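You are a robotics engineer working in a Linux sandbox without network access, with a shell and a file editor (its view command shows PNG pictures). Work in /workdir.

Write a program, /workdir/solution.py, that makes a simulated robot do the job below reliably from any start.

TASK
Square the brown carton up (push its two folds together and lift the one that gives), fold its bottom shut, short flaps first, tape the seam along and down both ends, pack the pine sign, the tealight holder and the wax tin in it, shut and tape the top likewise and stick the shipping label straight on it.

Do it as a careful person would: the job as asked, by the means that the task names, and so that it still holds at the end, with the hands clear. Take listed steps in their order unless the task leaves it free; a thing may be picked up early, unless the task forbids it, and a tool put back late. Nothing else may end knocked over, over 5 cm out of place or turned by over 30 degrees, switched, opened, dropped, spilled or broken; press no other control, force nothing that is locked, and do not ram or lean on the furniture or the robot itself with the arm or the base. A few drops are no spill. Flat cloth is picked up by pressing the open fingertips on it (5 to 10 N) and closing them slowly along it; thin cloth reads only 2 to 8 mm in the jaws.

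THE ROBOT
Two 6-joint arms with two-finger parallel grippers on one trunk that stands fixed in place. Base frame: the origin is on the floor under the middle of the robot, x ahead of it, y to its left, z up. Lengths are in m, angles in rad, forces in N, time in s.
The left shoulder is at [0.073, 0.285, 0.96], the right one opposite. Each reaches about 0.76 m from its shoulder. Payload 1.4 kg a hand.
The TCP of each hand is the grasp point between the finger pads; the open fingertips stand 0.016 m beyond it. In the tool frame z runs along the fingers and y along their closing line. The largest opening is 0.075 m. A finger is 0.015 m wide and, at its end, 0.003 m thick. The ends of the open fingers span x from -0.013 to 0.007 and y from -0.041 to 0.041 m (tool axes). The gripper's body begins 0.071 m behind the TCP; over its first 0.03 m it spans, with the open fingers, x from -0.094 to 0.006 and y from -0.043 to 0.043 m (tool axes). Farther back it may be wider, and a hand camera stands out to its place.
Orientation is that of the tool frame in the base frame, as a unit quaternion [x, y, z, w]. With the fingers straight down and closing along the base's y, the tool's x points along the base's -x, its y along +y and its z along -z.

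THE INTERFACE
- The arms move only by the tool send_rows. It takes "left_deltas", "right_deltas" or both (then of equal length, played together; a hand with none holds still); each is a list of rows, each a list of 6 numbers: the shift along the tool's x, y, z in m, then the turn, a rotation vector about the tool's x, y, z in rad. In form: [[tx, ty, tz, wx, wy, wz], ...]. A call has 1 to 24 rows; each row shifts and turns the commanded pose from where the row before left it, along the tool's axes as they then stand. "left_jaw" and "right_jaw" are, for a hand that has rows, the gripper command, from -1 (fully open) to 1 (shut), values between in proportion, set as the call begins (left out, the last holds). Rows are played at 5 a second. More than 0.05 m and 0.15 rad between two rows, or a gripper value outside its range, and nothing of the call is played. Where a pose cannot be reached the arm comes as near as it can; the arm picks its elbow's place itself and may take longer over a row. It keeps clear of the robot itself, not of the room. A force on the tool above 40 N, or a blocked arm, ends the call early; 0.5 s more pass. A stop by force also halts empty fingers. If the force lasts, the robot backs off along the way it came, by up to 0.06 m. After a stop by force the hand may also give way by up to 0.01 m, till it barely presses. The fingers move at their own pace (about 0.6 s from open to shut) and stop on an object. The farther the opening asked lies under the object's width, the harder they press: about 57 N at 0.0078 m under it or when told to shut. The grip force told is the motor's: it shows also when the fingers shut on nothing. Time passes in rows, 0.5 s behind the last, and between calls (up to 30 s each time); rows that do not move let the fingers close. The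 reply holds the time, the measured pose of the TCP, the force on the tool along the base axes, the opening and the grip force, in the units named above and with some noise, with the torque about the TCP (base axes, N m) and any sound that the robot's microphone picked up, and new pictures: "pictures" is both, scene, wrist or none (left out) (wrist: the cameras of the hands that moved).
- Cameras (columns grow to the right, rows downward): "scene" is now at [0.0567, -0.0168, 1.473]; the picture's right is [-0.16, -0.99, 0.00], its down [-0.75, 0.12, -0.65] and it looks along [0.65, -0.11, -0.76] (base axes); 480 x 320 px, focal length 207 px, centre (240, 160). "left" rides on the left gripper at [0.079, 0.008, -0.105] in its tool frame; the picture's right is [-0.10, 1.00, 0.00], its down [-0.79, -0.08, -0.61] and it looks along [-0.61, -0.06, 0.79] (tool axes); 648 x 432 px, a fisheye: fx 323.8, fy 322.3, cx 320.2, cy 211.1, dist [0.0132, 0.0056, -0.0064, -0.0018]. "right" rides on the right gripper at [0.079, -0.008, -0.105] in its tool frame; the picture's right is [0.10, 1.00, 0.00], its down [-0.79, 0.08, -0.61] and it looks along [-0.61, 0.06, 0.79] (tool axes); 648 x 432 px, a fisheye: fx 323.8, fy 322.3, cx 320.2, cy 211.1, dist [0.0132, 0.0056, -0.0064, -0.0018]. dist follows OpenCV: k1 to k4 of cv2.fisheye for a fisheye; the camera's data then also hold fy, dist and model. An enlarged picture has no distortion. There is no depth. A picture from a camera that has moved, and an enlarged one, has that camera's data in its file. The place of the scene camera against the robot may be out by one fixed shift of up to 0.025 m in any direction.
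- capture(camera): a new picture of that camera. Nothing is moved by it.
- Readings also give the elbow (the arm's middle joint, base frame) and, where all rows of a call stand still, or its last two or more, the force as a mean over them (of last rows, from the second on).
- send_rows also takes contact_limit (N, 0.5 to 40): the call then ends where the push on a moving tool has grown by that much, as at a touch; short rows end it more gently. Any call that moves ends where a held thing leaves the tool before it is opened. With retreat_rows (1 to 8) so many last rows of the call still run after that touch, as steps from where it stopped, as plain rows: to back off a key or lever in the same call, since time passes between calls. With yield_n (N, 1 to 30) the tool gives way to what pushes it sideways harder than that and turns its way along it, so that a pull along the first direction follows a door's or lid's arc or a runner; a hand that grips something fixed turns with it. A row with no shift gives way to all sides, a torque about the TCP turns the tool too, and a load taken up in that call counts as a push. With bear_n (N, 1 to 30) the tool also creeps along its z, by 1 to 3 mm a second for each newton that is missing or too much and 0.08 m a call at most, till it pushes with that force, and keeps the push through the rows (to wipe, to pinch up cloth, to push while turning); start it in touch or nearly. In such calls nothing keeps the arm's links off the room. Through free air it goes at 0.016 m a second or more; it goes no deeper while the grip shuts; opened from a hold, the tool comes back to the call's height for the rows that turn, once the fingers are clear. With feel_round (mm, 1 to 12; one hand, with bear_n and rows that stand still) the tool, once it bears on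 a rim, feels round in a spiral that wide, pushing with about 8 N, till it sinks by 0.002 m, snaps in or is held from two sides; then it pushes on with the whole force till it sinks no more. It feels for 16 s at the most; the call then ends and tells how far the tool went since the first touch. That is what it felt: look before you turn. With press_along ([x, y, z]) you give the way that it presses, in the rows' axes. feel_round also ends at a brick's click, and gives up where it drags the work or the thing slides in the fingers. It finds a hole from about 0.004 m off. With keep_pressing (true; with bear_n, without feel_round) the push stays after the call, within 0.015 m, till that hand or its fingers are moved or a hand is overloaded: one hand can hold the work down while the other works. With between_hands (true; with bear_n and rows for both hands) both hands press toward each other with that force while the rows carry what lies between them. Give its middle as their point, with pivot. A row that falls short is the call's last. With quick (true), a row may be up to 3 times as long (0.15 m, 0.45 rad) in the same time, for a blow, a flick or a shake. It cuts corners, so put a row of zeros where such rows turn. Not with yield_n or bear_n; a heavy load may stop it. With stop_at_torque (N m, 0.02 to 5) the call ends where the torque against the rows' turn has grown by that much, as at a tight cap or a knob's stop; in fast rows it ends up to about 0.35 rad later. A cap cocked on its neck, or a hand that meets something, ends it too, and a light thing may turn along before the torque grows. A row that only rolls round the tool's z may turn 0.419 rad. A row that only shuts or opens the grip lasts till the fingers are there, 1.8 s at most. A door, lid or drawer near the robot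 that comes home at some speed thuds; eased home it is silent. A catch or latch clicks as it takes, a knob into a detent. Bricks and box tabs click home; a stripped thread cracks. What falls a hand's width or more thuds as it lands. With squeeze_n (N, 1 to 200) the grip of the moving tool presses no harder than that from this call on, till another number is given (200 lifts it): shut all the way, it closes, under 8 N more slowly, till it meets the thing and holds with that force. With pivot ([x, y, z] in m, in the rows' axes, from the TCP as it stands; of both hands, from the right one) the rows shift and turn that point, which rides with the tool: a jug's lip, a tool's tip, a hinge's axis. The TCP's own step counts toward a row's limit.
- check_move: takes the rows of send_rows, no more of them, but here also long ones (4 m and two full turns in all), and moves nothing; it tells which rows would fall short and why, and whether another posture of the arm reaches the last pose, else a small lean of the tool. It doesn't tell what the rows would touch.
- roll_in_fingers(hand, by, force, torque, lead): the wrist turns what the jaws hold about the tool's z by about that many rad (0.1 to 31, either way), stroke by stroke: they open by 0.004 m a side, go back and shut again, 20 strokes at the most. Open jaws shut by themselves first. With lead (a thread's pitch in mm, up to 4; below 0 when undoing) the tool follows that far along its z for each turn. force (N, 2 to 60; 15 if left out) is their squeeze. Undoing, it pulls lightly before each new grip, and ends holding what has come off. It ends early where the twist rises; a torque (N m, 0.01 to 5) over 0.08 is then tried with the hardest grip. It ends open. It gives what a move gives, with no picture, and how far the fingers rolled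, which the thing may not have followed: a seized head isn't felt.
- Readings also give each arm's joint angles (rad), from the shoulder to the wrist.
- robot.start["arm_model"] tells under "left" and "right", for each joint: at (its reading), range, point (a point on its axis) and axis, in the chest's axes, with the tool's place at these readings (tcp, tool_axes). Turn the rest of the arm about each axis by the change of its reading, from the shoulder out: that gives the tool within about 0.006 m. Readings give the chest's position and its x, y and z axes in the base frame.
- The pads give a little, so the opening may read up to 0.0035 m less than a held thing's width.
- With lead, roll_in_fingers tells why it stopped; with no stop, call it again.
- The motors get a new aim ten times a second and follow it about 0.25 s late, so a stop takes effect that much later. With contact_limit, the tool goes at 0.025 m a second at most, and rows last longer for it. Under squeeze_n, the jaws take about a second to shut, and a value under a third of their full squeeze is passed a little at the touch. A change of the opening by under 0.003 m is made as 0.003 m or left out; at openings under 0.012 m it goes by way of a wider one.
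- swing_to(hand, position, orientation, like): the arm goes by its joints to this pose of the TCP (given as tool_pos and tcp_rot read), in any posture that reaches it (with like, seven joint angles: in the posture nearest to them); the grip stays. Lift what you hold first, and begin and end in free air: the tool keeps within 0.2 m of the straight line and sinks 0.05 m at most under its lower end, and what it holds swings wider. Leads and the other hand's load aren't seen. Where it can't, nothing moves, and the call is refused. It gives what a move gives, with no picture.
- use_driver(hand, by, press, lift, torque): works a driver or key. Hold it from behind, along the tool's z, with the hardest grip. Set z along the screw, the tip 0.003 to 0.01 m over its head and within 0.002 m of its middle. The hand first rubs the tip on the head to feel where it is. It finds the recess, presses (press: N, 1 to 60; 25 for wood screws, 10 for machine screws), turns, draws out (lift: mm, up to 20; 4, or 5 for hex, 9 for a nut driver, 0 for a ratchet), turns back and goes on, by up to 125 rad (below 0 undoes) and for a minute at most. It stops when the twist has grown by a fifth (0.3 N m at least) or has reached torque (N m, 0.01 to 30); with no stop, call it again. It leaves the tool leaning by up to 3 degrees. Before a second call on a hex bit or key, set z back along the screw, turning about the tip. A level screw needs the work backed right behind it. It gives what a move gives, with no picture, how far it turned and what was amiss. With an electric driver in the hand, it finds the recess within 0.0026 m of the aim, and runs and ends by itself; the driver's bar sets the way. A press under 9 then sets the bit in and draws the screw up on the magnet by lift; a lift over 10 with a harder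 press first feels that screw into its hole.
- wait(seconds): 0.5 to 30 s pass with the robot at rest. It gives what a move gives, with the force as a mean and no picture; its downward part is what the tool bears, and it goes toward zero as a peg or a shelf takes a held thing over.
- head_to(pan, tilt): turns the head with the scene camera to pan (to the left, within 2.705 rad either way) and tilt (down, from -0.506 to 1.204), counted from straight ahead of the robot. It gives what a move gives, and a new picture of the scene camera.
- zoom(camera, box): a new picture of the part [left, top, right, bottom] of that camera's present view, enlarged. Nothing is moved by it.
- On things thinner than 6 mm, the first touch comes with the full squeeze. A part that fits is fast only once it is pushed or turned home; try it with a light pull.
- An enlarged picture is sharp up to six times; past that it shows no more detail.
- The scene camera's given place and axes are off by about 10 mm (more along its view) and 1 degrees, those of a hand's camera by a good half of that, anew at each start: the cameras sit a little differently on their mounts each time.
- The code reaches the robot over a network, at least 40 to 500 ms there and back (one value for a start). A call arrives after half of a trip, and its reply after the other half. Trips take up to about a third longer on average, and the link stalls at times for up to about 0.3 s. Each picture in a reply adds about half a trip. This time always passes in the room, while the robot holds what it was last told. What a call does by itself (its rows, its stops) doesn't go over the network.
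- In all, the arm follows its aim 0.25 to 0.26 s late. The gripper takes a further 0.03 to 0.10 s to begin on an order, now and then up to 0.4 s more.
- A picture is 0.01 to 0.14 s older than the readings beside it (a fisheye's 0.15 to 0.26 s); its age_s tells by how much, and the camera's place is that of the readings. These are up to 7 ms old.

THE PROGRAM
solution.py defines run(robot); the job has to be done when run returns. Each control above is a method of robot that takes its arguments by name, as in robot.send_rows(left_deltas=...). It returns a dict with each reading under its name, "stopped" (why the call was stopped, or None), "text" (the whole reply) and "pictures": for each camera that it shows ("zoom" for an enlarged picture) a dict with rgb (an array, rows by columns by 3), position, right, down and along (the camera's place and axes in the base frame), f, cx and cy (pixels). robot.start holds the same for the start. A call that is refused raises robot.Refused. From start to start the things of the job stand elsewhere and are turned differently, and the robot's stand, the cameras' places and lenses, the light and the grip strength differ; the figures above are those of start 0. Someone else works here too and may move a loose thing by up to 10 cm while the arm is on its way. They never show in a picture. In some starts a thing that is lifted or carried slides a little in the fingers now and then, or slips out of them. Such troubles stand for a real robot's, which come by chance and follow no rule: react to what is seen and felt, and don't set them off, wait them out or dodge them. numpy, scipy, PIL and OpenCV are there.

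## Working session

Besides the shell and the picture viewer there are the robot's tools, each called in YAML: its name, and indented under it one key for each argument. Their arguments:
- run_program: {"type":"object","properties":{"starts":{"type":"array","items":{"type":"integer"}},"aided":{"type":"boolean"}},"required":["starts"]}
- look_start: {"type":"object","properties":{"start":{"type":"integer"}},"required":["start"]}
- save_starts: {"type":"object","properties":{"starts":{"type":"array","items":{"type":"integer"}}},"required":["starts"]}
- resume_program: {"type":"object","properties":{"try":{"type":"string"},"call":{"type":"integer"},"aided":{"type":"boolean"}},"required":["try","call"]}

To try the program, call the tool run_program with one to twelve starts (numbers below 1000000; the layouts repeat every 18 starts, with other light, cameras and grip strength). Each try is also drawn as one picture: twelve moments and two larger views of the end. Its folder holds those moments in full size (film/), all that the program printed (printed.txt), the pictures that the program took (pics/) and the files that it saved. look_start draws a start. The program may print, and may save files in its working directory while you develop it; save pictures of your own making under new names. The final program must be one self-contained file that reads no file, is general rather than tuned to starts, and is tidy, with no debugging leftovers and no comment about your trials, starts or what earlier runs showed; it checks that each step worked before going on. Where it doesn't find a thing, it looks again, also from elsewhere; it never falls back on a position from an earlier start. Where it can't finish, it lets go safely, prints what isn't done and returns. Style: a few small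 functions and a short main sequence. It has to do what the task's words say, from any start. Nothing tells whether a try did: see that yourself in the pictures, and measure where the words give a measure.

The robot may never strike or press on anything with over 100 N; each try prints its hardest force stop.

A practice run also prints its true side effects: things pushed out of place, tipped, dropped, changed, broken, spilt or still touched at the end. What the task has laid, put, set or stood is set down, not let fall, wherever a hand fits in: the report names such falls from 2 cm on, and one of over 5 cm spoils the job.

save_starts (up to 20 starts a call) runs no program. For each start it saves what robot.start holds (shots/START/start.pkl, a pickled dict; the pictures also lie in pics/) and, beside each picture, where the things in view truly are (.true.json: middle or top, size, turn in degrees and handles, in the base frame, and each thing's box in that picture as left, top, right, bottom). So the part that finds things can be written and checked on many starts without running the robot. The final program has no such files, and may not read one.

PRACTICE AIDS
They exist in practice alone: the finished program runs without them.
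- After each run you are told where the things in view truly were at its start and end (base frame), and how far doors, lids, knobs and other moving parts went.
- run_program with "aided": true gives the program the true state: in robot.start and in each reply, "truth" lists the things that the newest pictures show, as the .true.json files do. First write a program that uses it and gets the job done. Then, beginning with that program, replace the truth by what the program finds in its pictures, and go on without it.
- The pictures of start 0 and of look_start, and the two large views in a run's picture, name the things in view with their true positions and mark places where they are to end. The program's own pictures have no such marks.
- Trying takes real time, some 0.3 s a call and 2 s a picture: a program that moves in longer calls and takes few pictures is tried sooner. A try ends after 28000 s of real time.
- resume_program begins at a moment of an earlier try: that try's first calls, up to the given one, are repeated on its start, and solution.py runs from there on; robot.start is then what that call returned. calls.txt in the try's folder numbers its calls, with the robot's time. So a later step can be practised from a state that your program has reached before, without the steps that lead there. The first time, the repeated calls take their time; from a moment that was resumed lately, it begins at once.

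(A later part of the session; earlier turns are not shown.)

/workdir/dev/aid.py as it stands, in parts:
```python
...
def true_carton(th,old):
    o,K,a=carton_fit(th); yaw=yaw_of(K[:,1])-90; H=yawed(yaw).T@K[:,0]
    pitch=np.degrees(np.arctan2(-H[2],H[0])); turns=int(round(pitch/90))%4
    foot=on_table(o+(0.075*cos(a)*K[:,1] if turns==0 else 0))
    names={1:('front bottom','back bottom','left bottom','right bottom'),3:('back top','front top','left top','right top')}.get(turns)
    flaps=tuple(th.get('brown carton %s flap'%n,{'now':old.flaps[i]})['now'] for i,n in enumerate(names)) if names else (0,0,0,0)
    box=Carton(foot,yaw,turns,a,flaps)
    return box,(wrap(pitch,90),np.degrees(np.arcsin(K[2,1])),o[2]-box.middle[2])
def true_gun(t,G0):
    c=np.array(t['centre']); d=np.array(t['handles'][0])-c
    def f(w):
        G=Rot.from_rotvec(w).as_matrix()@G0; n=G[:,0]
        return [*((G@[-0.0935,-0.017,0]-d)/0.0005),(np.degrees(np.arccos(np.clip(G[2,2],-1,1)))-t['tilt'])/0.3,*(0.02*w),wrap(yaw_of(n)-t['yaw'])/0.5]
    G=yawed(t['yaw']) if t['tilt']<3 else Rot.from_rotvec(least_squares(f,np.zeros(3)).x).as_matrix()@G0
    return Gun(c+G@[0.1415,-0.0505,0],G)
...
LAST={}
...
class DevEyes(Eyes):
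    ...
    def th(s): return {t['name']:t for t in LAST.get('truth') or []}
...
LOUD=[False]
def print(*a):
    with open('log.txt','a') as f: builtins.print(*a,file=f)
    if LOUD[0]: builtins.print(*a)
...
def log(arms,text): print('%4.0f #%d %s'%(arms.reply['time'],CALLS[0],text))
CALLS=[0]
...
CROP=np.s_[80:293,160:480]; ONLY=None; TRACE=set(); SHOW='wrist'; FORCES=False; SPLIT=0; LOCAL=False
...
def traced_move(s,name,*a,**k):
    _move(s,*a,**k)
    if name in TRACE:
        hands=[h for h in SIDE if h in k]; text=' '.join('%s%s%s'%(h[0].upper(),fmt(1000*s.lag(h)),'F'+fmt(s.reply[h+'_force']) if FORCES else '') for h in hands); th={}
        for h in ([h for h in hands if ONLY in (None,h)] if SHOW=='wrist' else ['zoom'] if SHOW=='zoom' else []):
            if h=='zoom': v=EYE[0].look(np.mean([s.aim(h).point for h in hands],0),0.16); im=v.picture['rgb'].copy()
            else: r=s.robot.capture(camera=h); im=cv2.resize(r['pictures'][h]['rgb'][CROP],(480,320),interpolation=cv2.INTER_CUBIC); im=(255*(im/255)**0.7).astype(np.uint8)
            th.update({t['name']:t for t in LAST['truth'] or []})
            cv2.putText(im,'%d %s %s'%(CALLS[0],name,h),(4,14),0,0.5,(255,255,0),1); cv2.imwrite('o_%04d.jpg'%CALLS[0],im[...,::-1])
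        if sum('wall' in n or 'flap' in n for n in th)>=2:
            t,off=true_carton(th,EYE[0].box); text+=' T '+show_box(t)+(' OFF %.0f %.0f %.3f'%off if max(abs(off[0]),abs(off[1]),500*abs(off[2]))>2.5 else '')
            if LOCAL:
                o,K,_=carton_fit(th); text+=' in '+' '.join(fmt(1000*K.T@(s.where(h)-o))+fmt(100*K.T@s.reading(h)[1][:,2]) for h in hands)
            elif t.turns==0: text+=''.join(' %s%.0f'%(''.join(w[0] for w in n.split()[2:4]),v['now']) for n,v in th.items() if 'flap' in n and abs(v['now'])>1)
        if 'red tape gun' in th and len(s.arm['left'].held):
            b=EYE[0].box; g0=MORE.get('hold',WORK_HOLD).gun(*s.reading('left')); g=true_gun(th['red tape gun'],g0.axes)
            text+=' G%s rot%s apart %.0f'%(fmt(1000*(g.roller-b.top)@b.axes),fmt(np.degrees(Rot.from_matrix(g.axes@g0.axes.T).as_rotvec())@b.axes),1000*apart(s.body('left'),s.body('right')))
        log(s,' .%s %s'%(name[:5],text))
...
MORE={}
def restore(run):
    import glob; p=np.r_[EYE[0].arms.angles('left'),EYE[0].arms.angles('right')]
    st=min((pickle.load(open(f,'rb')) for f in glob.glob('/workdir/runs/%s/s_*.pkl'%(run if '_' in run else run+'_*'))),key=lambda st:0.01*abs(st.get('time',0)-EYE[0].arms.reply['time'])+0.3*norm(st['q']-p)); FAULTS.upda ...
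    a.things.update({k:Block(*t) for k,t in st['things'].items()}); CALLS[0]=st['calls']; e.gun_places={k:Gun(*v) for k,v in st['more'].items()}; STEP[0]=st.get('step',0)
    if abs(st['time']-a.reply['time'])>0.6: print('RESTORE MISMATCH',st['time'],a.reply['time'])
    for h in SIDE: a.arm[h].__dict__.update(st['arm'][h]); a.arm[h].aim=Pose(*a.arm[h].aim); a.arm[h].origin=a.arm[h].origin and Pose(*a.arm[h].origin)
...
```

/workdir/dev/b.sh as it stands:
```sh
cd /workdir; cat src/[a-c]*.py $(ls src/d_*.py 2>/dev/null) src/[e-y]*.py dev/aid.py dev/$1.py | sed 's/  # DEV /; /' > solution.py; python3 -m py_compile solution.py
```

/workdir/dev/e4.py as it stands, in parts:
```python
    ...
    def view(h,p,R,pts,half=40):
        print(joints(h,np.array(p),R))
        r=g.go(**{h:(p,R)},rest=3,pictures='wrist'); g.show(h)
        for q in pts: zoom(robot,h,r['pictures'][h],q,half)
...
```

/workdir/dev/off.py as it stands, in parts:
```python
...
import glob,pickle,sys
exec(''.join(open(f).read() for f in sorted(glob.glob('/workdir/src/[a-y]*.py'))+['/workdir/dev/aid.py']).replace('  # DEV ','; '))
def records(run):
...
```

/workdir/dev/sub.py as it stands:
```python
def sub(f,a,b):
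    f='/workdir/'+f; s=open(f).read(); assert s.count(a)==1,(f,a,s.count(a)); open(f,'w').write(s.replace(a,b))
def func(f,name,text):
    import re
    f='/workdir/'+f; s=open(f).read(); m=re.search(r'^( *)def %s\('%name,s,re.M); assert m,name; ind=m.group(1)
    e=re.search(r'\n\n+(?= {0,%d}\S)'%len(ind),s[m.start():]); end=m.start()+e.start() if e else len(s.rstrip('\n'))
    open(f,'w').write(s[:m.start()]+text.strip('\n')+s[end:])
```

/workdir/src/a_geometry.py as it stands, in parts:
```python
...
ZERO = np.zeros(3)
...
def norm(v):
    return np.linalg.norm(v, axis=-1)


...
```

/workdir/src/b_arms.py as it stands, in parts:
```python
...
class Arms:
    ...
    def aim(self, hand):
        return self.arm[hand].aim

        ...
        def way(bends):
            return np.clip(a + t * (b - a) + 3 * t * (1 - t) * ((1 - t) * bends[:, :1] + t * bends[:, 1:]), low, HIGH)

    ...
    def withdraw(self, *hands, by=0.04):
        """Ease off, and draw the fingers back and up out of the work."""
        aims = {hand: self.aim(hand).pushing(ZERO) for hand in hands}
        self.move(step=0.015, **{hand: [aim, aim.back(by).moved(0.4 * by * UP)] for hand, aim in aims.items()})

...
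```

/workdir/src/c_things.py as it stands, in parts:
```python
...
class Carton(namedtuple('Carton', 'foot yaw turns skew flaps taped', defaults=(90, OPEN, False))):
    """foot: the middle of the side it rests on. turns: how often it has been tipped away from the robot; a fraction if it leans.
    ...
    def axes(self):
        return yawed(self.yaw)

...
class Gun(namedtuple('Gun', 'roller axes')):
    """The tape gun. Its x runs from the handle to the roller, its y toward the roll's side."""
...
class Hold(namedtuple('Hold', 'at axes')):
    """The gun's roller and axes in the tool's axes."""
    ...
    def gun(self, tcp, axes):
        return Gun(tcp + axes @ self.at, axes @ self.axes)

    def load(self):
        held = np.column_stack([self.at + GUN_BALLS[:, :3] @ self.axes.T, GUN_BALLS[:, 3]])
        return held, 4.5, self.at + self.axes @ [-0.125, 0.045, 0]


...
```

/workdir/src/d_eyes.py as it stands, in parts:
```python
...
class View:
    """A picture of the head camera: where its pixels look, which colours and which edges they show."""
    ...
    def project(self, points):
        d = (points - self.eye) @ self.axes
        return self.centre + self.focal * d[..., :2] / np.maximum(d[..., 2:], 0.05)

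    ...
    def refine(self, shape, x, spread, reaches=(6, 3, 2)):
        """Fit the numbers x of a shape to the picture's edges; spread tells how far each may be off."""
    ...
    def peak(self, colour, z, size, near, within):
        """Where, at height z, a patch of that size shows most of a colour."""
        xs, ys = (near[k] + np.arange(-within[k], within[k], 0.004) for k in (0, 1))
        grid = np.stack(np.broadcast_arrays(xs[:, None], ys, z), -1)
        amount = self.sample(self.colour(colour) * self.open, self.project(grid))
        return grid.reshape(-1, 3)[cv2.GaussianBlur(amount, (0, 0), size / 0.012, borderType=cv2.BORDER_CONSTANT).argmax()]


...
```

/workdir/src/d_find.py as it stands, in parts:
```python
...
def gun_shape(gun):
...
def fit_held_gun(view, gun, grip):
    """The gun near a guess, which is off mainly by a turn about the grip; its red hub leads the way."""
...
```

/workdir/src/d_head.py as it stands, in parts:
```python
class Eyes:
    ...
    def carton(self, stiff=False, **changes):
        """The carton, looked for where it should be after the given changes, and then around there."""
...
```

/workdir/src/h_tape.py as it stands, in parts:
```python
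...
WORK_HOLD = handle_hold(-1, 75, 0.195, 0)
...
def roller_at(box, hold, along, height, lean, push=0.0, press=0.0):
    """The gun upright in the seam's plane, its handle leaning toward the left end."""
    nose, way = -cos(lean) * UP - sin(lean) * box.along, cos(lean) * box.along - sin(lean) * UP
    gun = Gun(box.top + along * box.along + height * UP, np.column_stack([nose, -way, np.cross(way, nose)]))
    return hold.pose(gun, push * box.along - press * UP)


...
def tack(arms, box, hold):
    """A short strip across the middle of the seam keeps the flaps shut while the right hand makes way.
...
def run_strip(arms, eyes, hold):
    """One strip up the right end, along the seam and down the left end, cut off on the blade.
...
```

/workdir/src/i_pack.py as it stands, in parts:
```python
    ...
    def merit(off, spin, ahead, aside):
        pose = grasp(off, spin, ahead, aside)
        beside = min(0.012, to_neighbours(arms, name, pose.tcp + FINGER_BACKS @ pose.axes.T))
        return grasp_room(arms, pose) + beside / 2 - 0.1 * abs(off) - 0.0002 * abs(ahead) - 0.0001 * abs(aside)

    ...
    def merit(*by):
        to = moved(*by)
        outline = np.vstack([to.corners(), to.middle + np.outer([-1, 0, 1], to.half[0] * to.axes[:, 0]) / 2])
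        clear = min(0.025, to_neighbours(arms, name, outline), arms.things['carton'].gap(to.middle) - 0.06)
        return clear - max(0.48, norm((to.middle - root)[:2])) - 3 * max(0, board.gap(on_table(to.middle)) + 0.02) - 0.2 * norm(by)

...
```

```bash
cd /workdir && cat > dev/m3.py <<'P'
TRACE={'roll'}; SHOW='wrist'; SPLIT=0; FORCES=True; LOUD=[1]; CROP=np.s_[0:360,50:590]
_tm=traced_move
def traced_move(s,name,*a,**k):
    _tm(s,name,*a,**k)
    if name in TRACE:
        im=s.robot.capture(camera='right')['pictures']['right']['rgb']; im=cv2.resize(im[60:330,60:465],(480,320)); im=(255*(im/255)**0.7).astype(np.uint8); cv2.putText(im,'%d'%CALLS[0],(4,14),0,0.5,(255,255,0),1); cv2.imwrite('o_%04d.jpg'%CALLS[0],im[...,::-1])
SHOW='none'
def main(arms,eyes):
    restore('200_start134')
    box=eyes.box; aim=arms.aim('left')
    g=roller_at(box,Hold(aim.at,np.eye(3)),-0.06,0.05,15); hold=MORE['hold']=Hold(aim.at,aim.axes.T@g.axes)
    print(run_strip(arms,eyes,hold))
P
python3 - <<'P'
s=open('/workdir/dev/aid.py').read()
s=s.replace("""            th.update({t['name']:t for t in LAST['truth'] or []})
            cv2.putText(im,'%d %s %s'%(CALLS[0],name,h),(4,14),0,0.5,(255,255,0),1); cv2.imwrite('o_%04d.jpg'%CALLS[0],im[...,::-1])""","""            th.update({t['name']:t for t in LAST['truth'] or []})
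            cv2.putText(im,'%d %s %s'%(CALLS[0],name,h),(4,14),0,0.5,(255,255,0),1); cv2.imwrite('o_%04d.jpg'%CALLS[0],im[...,::-1])""")
s=s.replace("for h in ([h for h in hands if ONLY in (None,h)] if SHOW=='wrist' else ['zoom'] if SHOW=='zoom' else []):","for h in ([h for h in hands if ONLY in (None,h)] if SHOW=='wrist' else [SHOW] if SHOW in ('zoom','left','right') else []):")
open('/workdir/dev/aid.py','w').write(s)
open('/workdir/dev/m3.py','w').write('''TRACE={'roll'}; SHOW='right'; SPLIT=0; FORCES=True; LOUD=[1]; CROP=np.s_[40:340,30:480]
def main(arms,eyes):
    restore('200_start134')
    box=eyes.box; aim=arms.aim('left')
    g=roller_at(box,Hold(aim.at,np.eye(3)),-0.06,0.05,15); hold=MORE['hold']=Hold(aim.at,aim.axes.T@g.axes)
    print(run_strip(arms,eyes,hold))
''')
P
sh dev/b.sh m3; awk '$1>=283 && $1<=316' runs/200_start134/defl.txt
```

```text
293 seal right 84 0.27 14.0 19.1 [-0.01  0.08  0.06  0.02 -0.21 -0.01]
294 seal left 33 0.14 0.0 0.8 [ 0.    0.   -0.01 -0.12  0.01 -0.03]
297 roll left 40 0.12 0.0 9.4 [-0.   -0.01 -0.04 -0.06  0.02  0.01]
298 roll left 41 0.18 6.0 8.9 [ 0.03 -0.04 -0.    0.03  0.1   0.14]
299 roll left 50 0.14 5.0 11.9 [ 0.02 -0.06 -0.03  0.01  0.09  0.11]
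300 roll left 53 0.13 5.0 12.3 [ 0.04 -0.05 -0.04  0.01  0.07  0.08]
301 roll left 57 0.17 1.0 9.0 [ 0.01 -0.05 -0.05 -0.05 -0.01 -0.02]
302 roll left 44 0.17 0.0 6.6 [ 0.01 -0.05  0.   -0.11 -0.04 -0.03]
303 roll left 34 0.11 7.0 9.0 [ 0.01  0.    0.03  0.07 -0.02  0.02]
304 roll left 40 0.12 7.0 6.2 [ 0.01  0.02  0.03  0.07 -0.03  0.03]
310 run_strip right 83 0.29 14.0 20.0 [-0.    0.08  0.06  0.02 -0.24  0.01]
316 roll left 38 0.10 0.0 8.9 [-0.01 -0.02 -0.05 -0.03  0.   -0.01]
```

resume_program:
  try: "200_start134"
  call: 362
  aided: true

```text
start 134: the program ran to its end; ended at 833 s after 39 calls; force stops 1, the hardest at 40 N; side effects: tape gun is still touched; order carton front bottom is still touched; order carton back is still touched; order carton back bottom is still touched; picture: runs/202_start134/film.png
truly, at the start (base frame, m): pine sign middle [0.448, -0.312, 0.764], turned 32.0 degrees; brown carton inside top [0.312, 0.089, 0.818], turned -88.0 degrees; tealight holder middle [0.552, -0.391, 0.775], turned 26.0 degrees; wax tin middle [0.467, -0.44, 0.769], turned 30.0 degrees; shipping label middle [0.481, 0.473, 0.83], turned -90.0 degrees; brown carton left bottom flap middle [0.271, 0.118, 0.748], turned to 0.0 degrees (shut 90.0, open 0.0); brown carton left wall middle [0.356, 0.121, 0.748], turned to 2.0 degrees (shut 90.0, open 0.0); brown carton front bottom flap middle [0.268, 0.087, 0.742], turned to 0.0 degrees (shut 90.0, open 0.0); brown carton left top flap middle [0.441, 0.124, 0.748], turned to 0.0 degrees (shut 90.0, open 0.0); brown carton front top flap middle [0.446, 0.094, 0.742], turned to 0.0 degrees (shut 90.0, open 0.0); brown carton back wall middle [0.363, -0.059, 0.751], turned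 to 178.0 degrees (shut 90.0, open 0.0); brown carton back bottom flap middle [0.274, -0.062, 0.751], turned to 0.0 degrees (shut 90.0, open 0.0); red tape gun middle [0.409, 0.334, 0.784], turned 0.0 degrees; brown carton right bottom flap middle [0.279, -0.092, 0.744], turned to -0.0 degrees (shut 90.0, open 0.0); brown carton right wall middle [0.364, -0.089, 0.744], turned to 2.0 degrees (shut 90.0, open 0.0); brown carton back top flap middle [0.451, -0.056, 0.751], turned to 0.0 degrees (shut 90.0, open 0.0)
truly, at the end (base frame, m): brown carton middle [0.32, 0.072, 0.866], turned -124.0 degrees; pine sign middle [0.448, -0.314, 0.764], turned 32.0 degrees; brown carton inside top [0.383, 0.029, 0.911], turned -124.0 degrees; tealight holder middle [0.552, -0.392, 0.775], turned 26.0 degrees; wax tin middle [0.467, -0.441, 0.769], turned 30.0 degrees; shipping label middle [0.481, 0.473, 0.83], turned -90.0 degrees; brown carton right bottom flap middle [0.344, -0.031, 0.908], turned to 97.6 degrees (shut 90.0, open 0.0); brown carton back bottom flap middle [0.413, 0.003, 0.92], turned to 85.3 degrees (shut 90.0, open 0.0); brown carton front bottom flap middle [0.351, 0.051, 0.919], turned to 86.5 degrees (shut 90.0, open 0.0); red tape gun middle [0.477, 0.182, 1.114], turned -124.0 degrees; brown carton right wall middle [0.322, -0.062, 0.866], turned to 88.1 degrees (shut 90.0, open 0.0); brown carton back wall middle [0.444, -0.018, 0.866], turned to 91.9 degrees (shut 90.0, open 0.0); brown carton left bottom flap middle [0.42, 0.084, 0.91], turned to 94.9 degrees (shut 90.0, open 0.0); brown carton right top flap middle [0.322, -0.061, 0.781], turned to 0.9 degrees (shut 90.0, open 0.0); brown carton left wall middle [0.442, 0.115, 0.866], turned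 to 88.1 degrees (shut 90.0, open 0.0); brown carton back top flap middle [0.444, -0.018, 0.778], turned to 0.8 degrees (shut 90.0, open 0.0)
truly, parts that move: brown carton left bottom flap turns from 90 (shut) to 0 (open) degrees: 0 at the start, -44.4 to 172 on the way, 94.9 at the end; brown carton left wall turns from 90 (shut) to 0 (open) degrees: 2 at the start, 2 to 135 on the way, 88.1 at the end; brown carton front bottom flap turns from 90 (shut) to 0 (open) degrees: 0 at the start, -0.1 to 90.8 on the way, 86.5 at the end; brown carton left top flap turns from 90 (shut) to 0 (open) degrees: 0 at the start, 0 to 0.4 on the way, 0.4 at the end; brown carton front top flap turns from 90 (shut) to 0 (open) degrees: 0 at the start, -1.2 to 6.2 on the way, 0.2 at the end; brown carton back wall turns from 90 (shut) to 0 (open) degrees: 178 at the start, 45 to 178 on the way, 91.9 at the end; brown carton back bottom flap turns from 90 (shut) to 0 (open) degrees: 0 at the start, -7 to 90.6 on the way, 85.3 at the end; brown carton right bottom flap turns from 90 (shut) to 0 (open) degrees: -0 at the start, -43.2 to 172 on the way, 97.6 at the end
 773 #362 > run_strip
 776 #364  .roll L(0 1 -4)F(1 1 0) T 1 (0.379 0.026) y-33 a89[86 84 95 98] G(3 -156 -48) rot(-1 0 1) apart 44
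 778 #366  .roll L(-1 1 -2)F(-1 6 -7) T 1 (0.379 0.026) y-33 a89[86 84 95 98] G(4 -131 -51) rot(0 -1 -1) apart 39
     #367 heard: rip
 781 #368  .roll L(-7 -9 -1)F(-1 -9 -4) T 1 (0.381 0.026) y-34 a89[86 84 95 98] G(5 -128 -51) rot(-2 -1 -3) apart 36
     #369 heard: rip
 784 #370  .roll L(-5 -11 9)F(-1 -6 -8) T 1 (0.382 0.027) y-34 a88[86 84 95 98] G(0 -127 -33) rot(-2 -1 0) apart 36
 786 #372  .roll L(-3 -13 12)F(-3 -4 -10) T 1 (0.382 0.027) y-34 a88[86 84 95 98] G(-3 -125 -16) rot(-1 -1 0) apart 40
 788 #374  .roll L(-8 -7 -1)F(-2 -2 -10) T 1 (0.382 0.027) y-34 a88[86 84 95 98] G(5 -122 10) rot(0 -1 -1) apart 34
 791 #376  .roll L(-3 3 -7)F(4 -7 1) T 1 (0.382 0.027) y-34 a88[86 84 95 98] G(3 -111 19) rot(-1 0 1) apart 33
 793 #378  .roll L(8 7 -4)F(2 -5 7) T 1 (0.382 0.027) y-34 a88[86 84 95 98] G(0 -109 18) rot(-1 -1 0) apart 41
 796 #380  .roll L(1 -1 -2)F(-2 -1 7) T 1 (0.382 0.027) y-34 a88[86 84 95 98] G(1 -41 18) rot(-1 0 1) apart 30
     #381 heard: snap
 799 #382  .roll L(0 -1 -1)F(-6 -1 1) T 1 (0.382 0.027) y-34 a88[86 84 95 98] G(2 21 18) rot(-1 -1 0) apart 59
 802 #384  .roll L(0 0 -1)F(-8 -3 0) T 1 (0.382 0.027) y-34 a88[86 84 95 98] G(2 75 18) rot(-2 0 0) apart 108
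 806 #386 BOX 1 (0.385 0.038) y-34 a90[90 90 90 90] TRUE 1 (0.382 0.027) y-34 a88[86 85 95 98]
 813 #390  .roll L(-4 -3 -2)F(-8 -2 -5) T 1 (0.382 0.027) y-34 a88[86 85 95 98] G(2 106 18) rot(-1 0 0) apart 146
 816 #392  .roll L(-2 -1 -5)F(1 1 1) T 1 (0.382 0.027) y-34 a88[86 85 95 98] G(6 116 -12) rot(-1 -1 1) apart 156
     #393 heard: rip
 819 #394  .roll L(10 5 -10)F(2 3 1) T 1 (0.382 0.027) y-34 a88[86 85 95 98] G(-2 111 -25) rot(0 0 1) apart 147
     #395 heard: rip
 821 #396  .roll L(10 5 0)F(3 5 0) T 1 (0.382 0.027) y-34 a88[86 85 95 98] G(-2 109 -51) rot(-1 -1 0) apart 151
     #397 heard: snap
 825 #398  .roll L(-13 12 -4)F(10 5 -2) T 1 (0.382 0.027) y-34 a88[86 85 95 98] G(18 114 -49) rot(0 0 1) apart 119
 829 #400  .roll L(0 -6 17)F(-3 0 -8) T 1 (0.382 0.027) y-34 a88[86 85 95 98] G(-5 167 45) rot(-1 0 0) apart 149
False
```

```bash
cd /workdir && cat src/d_eyes.py | sed -n 60,222p
```

```text
        normals, rays = np.cross(faces[:, 1], faces[:, 2]), eye - points
        t = ((faces[:, 0] * normals).sum(1) - points @ normals.T) / (rays @ normals.T + 1e-15)
        hits = points[:, None] + t[..., None] * rays[:, None] - faces[:, 0]
        uv = np.einsum('pfi,fij->pfj', hits, np.linalg.pinv(faces[:, 1:]))
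        return ~((t > 0.002) & (uv > 0).all(2) & (uv < 1).all(2)).any(1)


class View:
    """A picture of the head camera: where its pixels look, which colours and which edges they show."""

    def __init__(self, picture, mount=np.zeros(6), whole=None, hidden=()):
        self.picture, self.focal = picture, picture['f']
        self.centre = np.array([picture['cx'], picture['cy']]) - 0.5
        self.remount(mount)
        logs = np.log(cv2.GaussianBlur(picture['rgb'].astype(np.float32), (0, 0), 1.0) + 4)
        self.tone = np.array([logs.mean(2), logs[..., 0] - logs[..., 1], logs[..., 1] - logs[..., 2]])
        self.wood = self.wood_tone() if whole is None else whole.wood + self.tone_against(whole)
        self.open, self.ground = np.ones(logs.shape[:2], np.float32), 1
        if whole:
            self.open[max(0, int(self.project(PLATE_EDGE + 0.008 * AHEAD)[1])):] = 0
        for ball in hidden:
            radius = self.focal * (ball[3] + 0.004) / max(0.1, (ball[:3] - self.eye) @ self.axes[:, 2])
            cv2.circle(self.open, tuple(np.clip(self.project(ball[:3]), -9999, 9999).astype(int).tolist()), int(radius), 0, -1)
        down_slope, right_slope = np.gradient(self.tone * np.float32([1, 2, 1.5])[:, None, None], axis=(1, 2))
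        xx, xy, yy = (right_slope ** 2).sum(0), (right_slope * down_slope).sum(0), (down_slope ** 2).sum(0)
        self.slopes = np.sqrt([np.abs(xx * float(sin(a) ** 2) - xy * float(sin(2 * a)) + yy * float(cos(a) ** 2)) for a in range(0, 180, 15)])
        edges = self.slopes / (self.slopes + 0.03)
        edges -= np.roll(edges, 6, 0)
        self.edges = {blur: np.array([(cv2.GaussianBlur(cv2.dilate(e, np.ones((blur, blur))), (0, 0), 0.4 * blur + 0.4) - 0.06) * self.open
                                      for e in edges]) for blur in (1, 5)}

    def remount(self, mount):
        """mount: how the camera really sits against what it tells, as a shift and a turn."""
        self.eye = self.picture['position'] + mount[:3]
        self.axes = Rot.from_rotvec(mount[3:]).as_matrix() @ np.column_stack([self.picture[k] for k in ('right', 'down', 'along')])

    def wood_tone(self):
        table = np.array(list(itertools.product(np.arange(0.36, 0.66, 0.01), np.arange(-0.75, 0.55, 0.01), [TABLE])))
        tones = self.tones(table)
        return np.median(tones[(tones[:, 1] > 0.12) & (tones[:, 2] > 0.22)], 0)

    def tones(self, points):
        return np.column_stack([self.sample(tone, self.project(points)) for tone in self.tone])

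    def tone_against(self, whole):
        """By how much this picture is lighter and tinted, where it shows the same as the first one."""
        points = self.at_height(np.array(list(itertools.product(range(8, 480, 16), range(8, 320, 16)))), TABLE)
        changes = self.tones(points) - whole.tones(points)
        changes = changes[(np.abs(changes[:, 1:]).max(1) < 0.08) & (np.abs(whole.tones(points)[:, 0] - whole.wood[0]) < 0.6)]
        return np.median(changes, 0) if len(changes) > 20 else ZERO

    def colour(self, name):
        """How surely (0 to 1) each pixel has that colour; colours are told against the table's wood."""
        light, red, yellow = self.tone - self.wood[:, None, None]
        grey = above(-red, 0.1, 0.03) * above(-yellow, 0.14, 0.03) * above(red, -0.36, 0.03)
        return {'card': lambda: above(cv2.GaussianBlur(yellow - 1.5 * red, (0, 0), 1.5), 0, 0.03) * above(yellow, -0.1, 0.03) * above(red, -0.15, 0.03),
                'wood': lambda: above(-np.abs(yellow - 2.1 * red), -0.2, 0.04) * above(yellow, -0.12, 0.03) * above(light, -0.7, 0.1),
                'grey': lambda: grey,
                'black': lambda: grey * above(-light, -0.1, 0.1),
                'white': lambda: grey * above(light, 0.45, 0.1),
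                'maroon': lambda: above(red, 0.1, 0.03) * above(-yellow, 0.15, 0.02) * above(-red, -0.4, 0.03),
                'red': lambda: np.maximum(above(red - 0.5 * yellow, 0.45, 0.04) * above(-yellow, 0.1, 0.04), above(red - yellow, 0.6, 0.06)),
                'walnut': lambda: above(red, 0.12, 0.03) * above(yellow, -0.14, 0.02),
                'green': lambda: above(-red, 0.38, 0.03)}[name]().astype(np.float32) * self.ground

    def outline(self, points):
        """A mask of the pixels that the points' hull covers."""
        return cv2.fillConvexPoly(np.zeros_like(self.open), cv2.convexHull(self.project(points).astype(np.int32)), 1)

    def project(self, points):
        d = (points - self.eye) @ self.axes
        return self.centre + self.focal * d[..., :2] / np.maximum(d[..., 2:], 0.05)

    def at_height(self, pixels, z):
        rays = ((pixels - self.centre) / self.focal) @ self.axes[:, :2].T + self.axes[:, 2]
        return self.eye + rays * (z - self.eye[2]) / np.minimum(rays[..., 2:], -0.01)

    @staticmethod
    def sample(image, pixels, layer=None):
        u, v = np.moveaxis(pixels, -1, 0).astype(np.float32)
        if layer is not None:
            height = image.shape[1]
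            image, v = image.reshape(-1, image.shape[2]), np.where((v >= 0) & (v <= height - 1), v + height * layer, -9).astype(np.float32)
        shape = (-1, u.shape[-1])
        return cv2.remap(image, u.reshape(shape), v.reshape(shape), cv2.INTER_LINEAR).reshape(u.shape) if u.size else u

    def directed(self, points, ways):
        pixels = self.project(points)
        way = self.project(points + 0.002 * ways) - pixels
        return pixels, way, np.round(np.arctan2(way[..., 1], way[..., 0]) * 12 / np.pi).astype(int) % 12

    def match(self, sketch, paint, blur, pivot=ZERO, moves=np.zeros((1, 3))):
        """How well a sketch fits the edges and the paint, for each of the moves (x, y, yaw about pivot)."""
        turns = Rot.from_euler('z', -moves[:, 2:], degrees=True).as_matrix()
        shifts = (pivot + moves * [1, 1, 0])[:, None]
        pixels, _, layer = self.directed((sketch.points - pivot) @ turns + shifts, sketch.ways @ turns)
        spots = self.sample(paint, self.project((sketch.spots - pivot) @ turns + shifts))
        return sketch.pitch * self.sample(self.edges[blur], pixels, layer).sum(1) + 25 * spots @ sketch.areas

    def paint(self, name):
        return (self.colour(name) - 0.5) * self.open

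    def search(self, shape, x, paint, reach, swing, step=0.008, swing_step=5):
        """The best of the shape's placings x = (x, y, yaw, ...) on a grid, and its score."""
        shifts, yaws = np.arange(-(reach // step), reach // step + 1) * step, np.arange(-(swing // swing_step), swing // swing_step + 1) * swing_step
        moves = np.array(list(itertools.product(shifts, shifts, yaws)))
        scores = self.match(Sketch(shape(x), self.eye, 0.012), paint, 5, on_table(x), moves)
        return np.concatenate([x[:3] + moves[scores.argmax()], x[3:]]), scores.max()

    def sightings(self, shape, reach, pitch=0.006):
        """Look across the shape's edges for the picture's; gives a function for how far a shape's edges miss those."""
        sketch = Sketch(shape, self.eye, pitch)
        pixels, way, layer = self.directed(sketch.points, sketch.ways)
        across, offsets = unit(way + 1e-9) @ [[0, 1], [-1, 0]], np.arange(-reach, reach + 0.1, 0.25)
        found = self.sample(self.edges[1], pixels[:, None] + offsets[:, None] * across[:, None], layer[:, None])
        nearest = (found * np.exp(-0.7 * (offsets / reach) ** 2)).argmax(1)
        seen = pixels + offsets[nearest, None] * across
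        weight = np.clip(found[np.arange(len(found)), nearest], 0, 0.4) * (norm(way) * norm(sketch.points - self.eye) > 0.0005 * self.focal)
        return lambda shape: 2 * weight * ((self.project(sketch.edges(shape)[0]) - seen) * across).sum(1)

    def refine(self, shape, x, spread, reaches=(6, 3, 2)):
        """Fit the numbers x of a shape to the picture's edges; spread tells how far each may be off."""
        guess, spread = np.array(x, float), np.array(spread, float)
        x = np.zeros(len(guess))
        for reach in reaches:
            miss = self.sightings(shape(guess + x * spread), reach)
            x = adjust(lambda x: miss(shape(guess + x * spread)), x)
        return guess + x * spread

    def quality(self, shape, colour):
        """How much of a shape is in view, how clear its edges are there, and how much of it has its colour."""
        sketch = Sketch(shape, self.eye)
        pixels, _, layer = self.directed(sketch.points, sketch.ways)
        shown, spots = self.sample(self.open, pixels), self.project(sketch.spots)
        areas = sketch.areas * self.sample(self.open, spots)
        return (shown.mean(), self.sample(self.edges[1], pixels, layer).sum() / (shown.sum() + 1),
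                self.sample(self.colour(colour), spots) @ areas / (areas.sum() + 1e-9))

    def merit(self, shape, colour):
        shown, edges, coloured = self.quality(shape, colour)
        return min(shown, 0.4) * edges * (0.2 + coloured)

    def peak(self, colour, z, size, near, within):
        """Where, at height z, a patch of that size shows most of a colour."""
        xs, ys = (near[k] + np.arange(-within[k], within[k], 0.004) for k in (0, 1))
        grid = np.stack(np.broadcast_arrays(xs[:, None], ys, z), -1)
        amount = self.sample(self.colour(colour) * self.open, self.project(grid))
        return grid.reshape(-1, 3)[cv2.GaussianBlur(amount, (0, 0), size / 0.012, borderType=cv2.BORDER_CONSTANT).argmax()]


def adjust(misses, x):
    """Robust Gauss-Newton steps; x is scaled so that it is expected to be about 0 +- 1."""
    for _ in range(2):
        now = misses(x)
        slope = np.column_stack([(misses(x + 0.01 * e) - now) / 0.01 for e in np.eye(len(x))])
        step = np.zeros(len(x))
        for _ in range(6):
            weighted = slope.T / (1 + ((now + slope @ step) / 0.6) ** 2)
            step = np.linalg.solve(weighted @ slope + np.eye(len(x)), -weighted @ now - x)
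        x = x + step
    return x
```

```bash
cd /workdir && cat > /tmp/hg.py <<'P'
exec(open('/workdir/dev/off.py').read())
out=[]
for run in sorted(glob.glob('runs/200_start*')+glob.glob('runs/194_start*')+glob.glob('runs/188_start*')):
    last=None
    for d in records(run[5:]):
        if d['tag']=='carton' and sum('wall' in n or 'flap' in n for n in d['th'])>=4 and d['box'][2] in (1,3): last=d
        if d['tag']=='held_gun' and 'red tape gun' in d['th']:
            out.append(dict(run=run[5:],call=d['call'],pic=d['pic'],mount=d['mount'].copy(),whole=d['w'].picture,hidden=d['hidden'],pose=d['pose']['left'],t=d['th']['red tape gun'],box=d['box']))
pickle.dump(out,open('/tmp/hg.pkl','wb')); print(len(out))
P
time python3 /tmp/hg.py
```

```text
135
real	0m19.265s
user	0m17.868s
sys	0m1.491s
```

```bash
cd /workdir && cat > /tmp/hg2.py <<'P'
exec(open('/workdir/dev/off.py').read())
import re
D=pickle.load(open('/tmp/hg.pkl','rb'))
bias={}
for run in {d['run'] for d in D}:
    L=open(f'runs/{run}/log.txt').read(); e=[]
    for d in records(run):
        if d['tag']=='carton' and sum('wall' in n or 'flap' in n for n in d['th'])>=6 and d['box'][2] in (1,3) and d['box'][5]:
            b=Carton(*d['box']); e.append(b.foot-true_carton(d['th'],b)[0].foot)
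    bias[run]=np.median(e,0) if e else ZERO
for d in D: d['bias']=bias[d['run']]
pickle.dump(D,open('/tmp/hg.pkl','wb'))
P
python3 /tmp/hg2.py; cat > /tmp/hg3.py <<'P'
exec(open('/workdir/dev/off.py').read())
D=pickle.load(open('/tmp/hg.pkl','rb'))
def new(view, gun, grip, swings, spread):
    def turned(x):
        spin = Rot.from_rotvec(gun.axes @ x[3:]).as_matrix()
        return Gun(grip + x[:3] + spin @ (gun.roller - grip), spin @ gun.axes)
    def fitted(start):
        x = start + spread * least_squares(lambda x: [*(view.project(turned(start + spread * x).hub) - hub), *x], np.zeros(6)).x
        return turned(view.refine(lambda x: gun_shape(turned(x)), x, spread, (6, 4, 3, 2)))
    hub = view.project(view.peak('red', gun.hub[2], 0.05, gun.hub, (0.05, 0.05)))
    return max((fitted(swing*np.eye(6)[4]) for swing in swings), key=lambda g:view.merit(gun_shape(g),'red'))
variants={'old':lambda v,g,p:fit_held_gun(v,g,p),
 'a':lambda v,g,p:new(v,g,p,[0],np.array([.003,.003,.003,.03,.12,.03])),
 'b':lambda v,g,p:new(v,g,p,[0,-.12,.12],np.array([.003,.003,.003,.03,.06,.03])),
 'c':lambda v,g,p:new(v,g,p,[0,-.12,.12],np.array([.003,.003,.003,.015,.08,.015])),
 'd':lambda v,g,p:new(v,g,p,[0,-.12,.12],np.array([.005,.005,.005,.02,.08,.02]))}
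E={k:[] for k in variants}; S=[]
for d in D:
    v=View(d['pic'],d['mount'],View(d['whole'],d['mount']),d['hidden']); g0=WORK_HOLD.gun(*d['pose']); t=true_gun(d['t'],g0.axes); A=Carton(*d['box']).axes
    S.append(np.degrees(Rot.from_matrix(g0.axes.T@t.axes).as_rotvec()))
    for k,f in variants.items(): E[k].append(1000*(f(v,g0,d['pose'][0]).roller-t.roller-d['bias'])@A)
S=np.array(S); print('true turn (gun axes) sd',S.std(0),'mean',S.mean(0),'max',np.abs(S).max(0))
for k,e in E.items():
    e=np.array(e); print(k,'mean',e.mean(0).round(1),'sd',e.std(0).round(1),'worst',[(D[i]['run'][:3]+D[i]['run'][-4:],D[i]['call'],e[i].round().tolist()) for i in np.argsort(-norm(e))[:4]])
P
time python3 /tmp/hg3.py
```

```text
true turn (gun axes) sd [0.881 1.508 0.615] mean [-0.168  1.356 -0.364] max [2.57  6.9   3.236]
old mean [-0.8  1.5  0.3] sd [ 8.6 16.9  4.8] worst [('200t123', 510, [-14.0, -31.0, 30.0]), ('188t115', 272, [20.0, 36.0, 7.0]), ('200t133', 618, [16.0, 38.0, 5.0]), ('194t115', 560, [21.0, 34.0, -1.0])]
a mean [-1.8  1.6  0.5] sd [13.2 12.6  5.1] worst [('200t123', 278, [-46.0, -16.0, 6.0]), ('194t120', 282, [-39.0, -17.0, 4.0]), ('188t111', 278, [39.0, 16.0, -1.0]), ('194t115', 560, [24.0, 33.0, -1.0])]
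b mean [-0.7  1.6 -0.2] sd [ 7.9 12.9  4.8] worst [('194t110', 276, [18.0, 29.0, -1.0]), ('188t108', 521, [-27.0, -20.0, 4.0]), ('200t123', 510, [-6.0, -19.0, 27.0]), ('200t133', 286, [18.0, 25.0, 3.0])]
c mean [-2.4  0.5  0.3] sd [8.6 9.9 5.1] worst [('200t123', 510, [14.0, -4.0, 28.0]), ('188t108', 521, [-25.0, -15.0, 4.0]), ('194t115', 560, [8.0, 27.0, -1.0]), ('200t134', 295, [-24.0, -11.0, -1.0])]
d mean [-1.8 -0.   0.3] sd [ 6.4 10.1  5.2] worst [('194t115', 277, [-19.0, 22.0, 12.0]), ('194t115', 560, [13.0, 26.0, -2.0]), ('200t133', 576, [-17.0, 19.0, 10.0]), ('200t115', 308, [17.0, 21.0, 0.0])]
real	0m33.685s
user	0m33.586s
sys	0m0.256s
```

```bash
cd /workdir && python3 - <<'P'
s=open('/tmp/hg3.py').read()
s=s.replace("v=View(d['pic'],d['mount'],View(d['whole'],d['mount']),d['hidden']); g0=WORK_HOLD.gun(*d['pose']);","g0=WORK_HOLD.gun(*d['pose']); w=View(d['whole'],d['mount']); h=d['hidden']; pt=g0.roller+g0.axes@[-0.1,0.03,0]; v=View(d['pic'],d['mount'],w,h[norm(h[:,:3]-w.eye)<norm(pt-w.eye)+0.07]);")
open('/tmp/hg3.py','w').write(s)
P
time python3 /tmp/hg3.py
```

```text
true turn (gun axes) sd [0.881 1.508 0.615] mean [-0.168  1.356 -0.364] max [2.57  6.9   3.236]
old mean [-0.5 -3.3 -0.7] sd [2.6 5.4 4.4] worst [('200t123', 510, [-14.0, -31.0, 30.0]), ('200t130', 319, [-2.0, -28.0, 11.0]), ('200t123', 522, [-1.0, -11.0, 24.0]), ('188t111', 498, [3.0, -14.0, 0.0])]
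a mean [ 0.8 -1.8 -0.9] sd [5.5 3.2 4.3] worst [('200t123', 510, [16.0, -1.0, 29.0]), ('200t130', 319, [29.0, -10.0, 7.0]), ('200t123', 522, [8.0, -9.0, 23.0]), ('188t111', 498, [23.0, 1.0, -8.0])]
b mean [ 0.1 -2.3 -0.9] sd [1.8 3.8 4. ] worst [('200t123', 510, [-6.0, -19.0, 27.0]), ('200t123', 522, [-6.0, -8.0, 23.0]), ('200t130', 319, [3.0, -19.0, 8.0]), ('200t133', 614, [-5.0, -9.0, 1.0])]
c mean [ 0.5 -2.3 -0.9] sd [3.1 2.6 4.1] worst [('200t123', 510, [14.0, -4.0, 28.0]), ('200t123', 522, [6.0, -5.0, 24.0]), ('200t130', 319, [7.0, -16.0, 8.0]), ('188t111', 266, [15.0, 2.0, -3.0])]
d mean [-0.3 -2.7  0.2] sd [1.8 3.2 3.7] worst [('200t123', 522, [-8.0, -12.0, 26.0]), ('200t123', 510, [-5.0, -17.0, 20.0]), ('200t130', 319, [0.0, -16.0, 8.0]), ('194t124', 283, [-3.0, -9.0, -4.0])]
real	0m34.538s
user	0m34.472s
sys	0m0.228s
```

```bash
cd /workdir && python3 - <<'P'
exec(open('/workdir/dev/sub.py').read())
func('src/d_find.py','fit_held_gun','''def fit_held_gun(view, gun, grip):
    """The gun near a guess, which is off mainly by a swing between the finger pads; its red hub leads the way."""
    def turned(x):
        spin = Rot.from_rotvec(gun.axes @ x[3:]).as_matrix()
        return Gun(grip + x[:3] + spin @ (gun.roller - grip), spin @ gun.axes)

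    def fitted(swing):
        start = np.array([0, 0, 0, 0, swing, 0])
        x = start + spread * least_squares(lambda x: [*(view.project(turned(start + spread * x).hub) - hub), *x], np.zeros(6)).x
        return turned(view.refine(lambda x: gun_shape(turned(x)), x, spread, (6, 4, 3, 2)))

    spread = np.array([0.005, 0.005, 0.005, 0.02, 0.08, 0.02])
    hub = view.project(view.peak('red', gun.hub[2], 0.05, gun.hub, (0.05, 0.05)))
    return max(map(fitted, (0, -0.12, 0.12)), key=lambda gun: view.merit(gun_shape(gun), 'red'))
''')
open('/workdir/dev/m3.py','w').write('''TRACE={'tack'}; SHOW='zoom'; SPLIT=1; FORCES=True; LOUD=[1]; CROP=np.s_[40:340,30:480]
def main(arms,eyes):
    restore('200_start134')
    box=eyes.box; aim=arms.aim('left')
    g=roller_at(box,Hold(aim.at,np.eye(3)),0.03,0.05,25); hold=MORE['hold']=Hold(aim.at,aim.axes.T@g.axes)
    print(tack(arms,box,hold))
    arms.withdraw('right'); eyes.carton()
''')
P
sh dev/b.sh m3
```

```text
(no output)
```

resume_program:
  try: "200_start134"
  call: 283
  aided: true

```text
start 134: the program ran to its end; ended at 626 s after 17 calls; force stops 1, the hardest at 40 N; side effects: tape gun is still touched; picture: runs/203_start134/film.png
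truly, at the start (base frame, m): pine sign middle [0.448, -0.312, 0.764], turned 32.0 degrees; brown carton inside top [0.312, 0.089, 0.818], turned -88.0 degrees; tealight holder middle [0.552, -0.391, 0.775], turned 26.0 degrees; wax tin middle [0.467, -0.44, 0.769], turned 30.0 degrees; shipping label middle [0.481, 0.473, 0.83], turned -90.0 degrees; brown carton left bottom flap middle [0.271, 0.118, 0.748], turned to 0.0 degrees (shut 90.0, open 0.0); brown carton left wall middle [0.356, 0.121, 0.748], turned to 2.0 degrees (shut 90.0, open 0.0); brown carton front bottom flap middle [0.268, 0.087, 0.742], turned to 0.0 degrees (shut 90.0, open 0.0); brown carton left top flap middle [0.441, 0.124, 0.748], turned to 0.0 degrees (shut 90.0, open 0.0); brown carton front top flap middle [0.446, 0.094, 0.742], turned to 0.0 degrees (shut 90.0, open 0.0); brown carton back wall middle [0.363, -0.059, 0.751], turned to 178.0 degrees (shut 90.0, open 0.0); brown carton back bottom flap middle [0.274, -0.062, 0.751], turned to 0.0 degrees (shut 90.0, open 0.0); red tape gun middle [0.409, 0.334, 0.784], turned 0.0 degrees; brown carton right bottom flap middle [0.279, -0.092, 0.744], turned to -0.0 degrees (shut 90.0, open 0.0); brown carton right wall middle [0.364, -0.089, 0.744], turned to 2.0 degrees (shut 90.0, open 0.0); brown carton back top flap middle [0.451, -0.056, 0.751], turned to 0.0 degrees (shut 90.0, open 0.0)
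truly, at the end (base frame, m): brown carton middle [0.31, 0.062, 0.866], turned -122.0 degrees; pine sign middle [0.448, -0.314, 0.764], turned 32.0 degrees; brown carton inside top [0.375, 0.022, 0.911], turned -122.0 degrees; tealight holder middle [0.552, -0.392, 0.775], turned 26.0 degrees; wax tin middle [0.467, -0.441, 0.769], turned 30.0 degrees; shipping label middle [0.481, 0.473, 0.83], turned -90.0 degrees; brown carton right bottom flap middle [0.339, -0.036, 0.908], turned to 98.0 degrees (shut 90.0, open 0.0); red tape gun middle [0.415, 0.111, 1.188], turned -124.0 degrees; brown carton right wall middle [0.319, -0.068, 0.866], turned to 90.9 degrees (shut 90.0, open 0.0); brown carton front bottom flap middle [0.342, 0.042, 0.917], turned to 90.7 degrees (shut 90.0, open 0.0); brown carton back bottom flap middle [0.409, 0.003, 0.917], turned to 90.5 degrees (shut 90.0, open 0.0); brown carton back wall middle [0.442, -0.017, 0.866], turned to 89.1 degrees (shut 90.0, open 0.0); brown carton left bottom flap middle [0.413, 0.081, 0.91], turned to 95.0 degrees (shut 90.0, open 0.0); brown carton right top flap middle [0.32, -0.067, 0.782], turned to 1.0 degrees (shut 90.0, open 0.0); brown carton front top flap middle [0.31, 0.062, 0.778], turned to 0.5 degrees (shut 90.0, open 0.0); brown carton left wall middle [0.433, 0.113, 0.866], turned to 90.9 degrees (shut 90.0, open 0.0)
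truly, parts that move: brown carton left bottom flap turns from 90 (shut) to 0 (open) degrees: 0 at the start, -44.4 to 172 on the way, 95 at the end; brown carton left wall turns from 90 (shut) to 0 (open) degrees: 2 at the start, 2 to 135 on the way, 90.9 at the end; brown carton front bottom flap turns from 90 (shut) to 0 (open) degrees: 0 at the start, -0.1 to 90.7 on the way, 90.7 at the end; brown carton left top flap turns from 90 (shut) to 0 (open) degrees: 0 at the start, 0 to 0.4 on the way, 0.4 at the end; brown carton front top flap turns from 90 (shut) to 0 (open) degrees: 0 at the start, -0.6 to 6.2 on the way, 0.5 at the end; brown carton back wall turns from 90 (shut) to 0 (open) degrees: 178 at the start, 45 to 178 on the way, 89.1 at the end; brown carton back bottom flap turns from 90 (shut) to 0 (open) degrees: 0 at the start, -7 to 90.6 on the way, 90.5 at the end; brown carton right bottom flap turns from 90 (shut) to 0 (open) degrees: -0 at the start, -43.2 to 172 on the way, 98 at the end
 601 #283 > tack
 604 #285  .tack L(-5 -1 -6)F(6 1 2) T 1 (0.377 0.022) y-32 a91[91 90 95 98] G(-2 -3 30) rot(0 0 1) apart 8
 606 #287  .tack L(-17 6 -25)F(6 3 4) T 1 (0.377 0.022) y-32 a91[91 91 95 98] G(7 -1 29) rot(1 1 -1) apart 8
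     #288 heard: rip
 608 #289  .tack L(-12 -4 -4)F(3 4 5) T 1 (0.377 0.022) y-32 a91[91 91 95 98] G(-4 4 11) rot(0 1 -1) apart 7
     #290 heard: rip
 612 #291  .tack L(9 11 -3)F(-6 -2 0) T 1 (0.376 0.022) y-32 a91[91 91 95 98] G(-11 49 11) rot(-1 0 -1) apart 58
 614 #293  .tack L(5 9 -2)F(-7 0 -8) T 1 (0.376 0.022) y-32 a91[91 91 95 98] G(-11 57 11) rot(0 1 -1) apart 60
 616 #295  .tack L(1 8 -5)F(-5 -1 -9) T 1 (0.376 0.022) y-32 a91[91 91 95 98] G(-13 59 79) rot(0 2 -1) apart 83
     #296 heard: snap
 619 #297  .tack L(-1 6 -3)F(-6 0 -11) T 1 (0.376 0.022) y-32 a91[91 91 95 98] G(-13 76 118) rot(0 2 -1) apart 116
True
 622 #299 BOX 1 (0.377 0.031) y-32 a91[87 91 90 90] TRUE 1 (0.376 0.022) y-32 a91[91 90 95 98]
```

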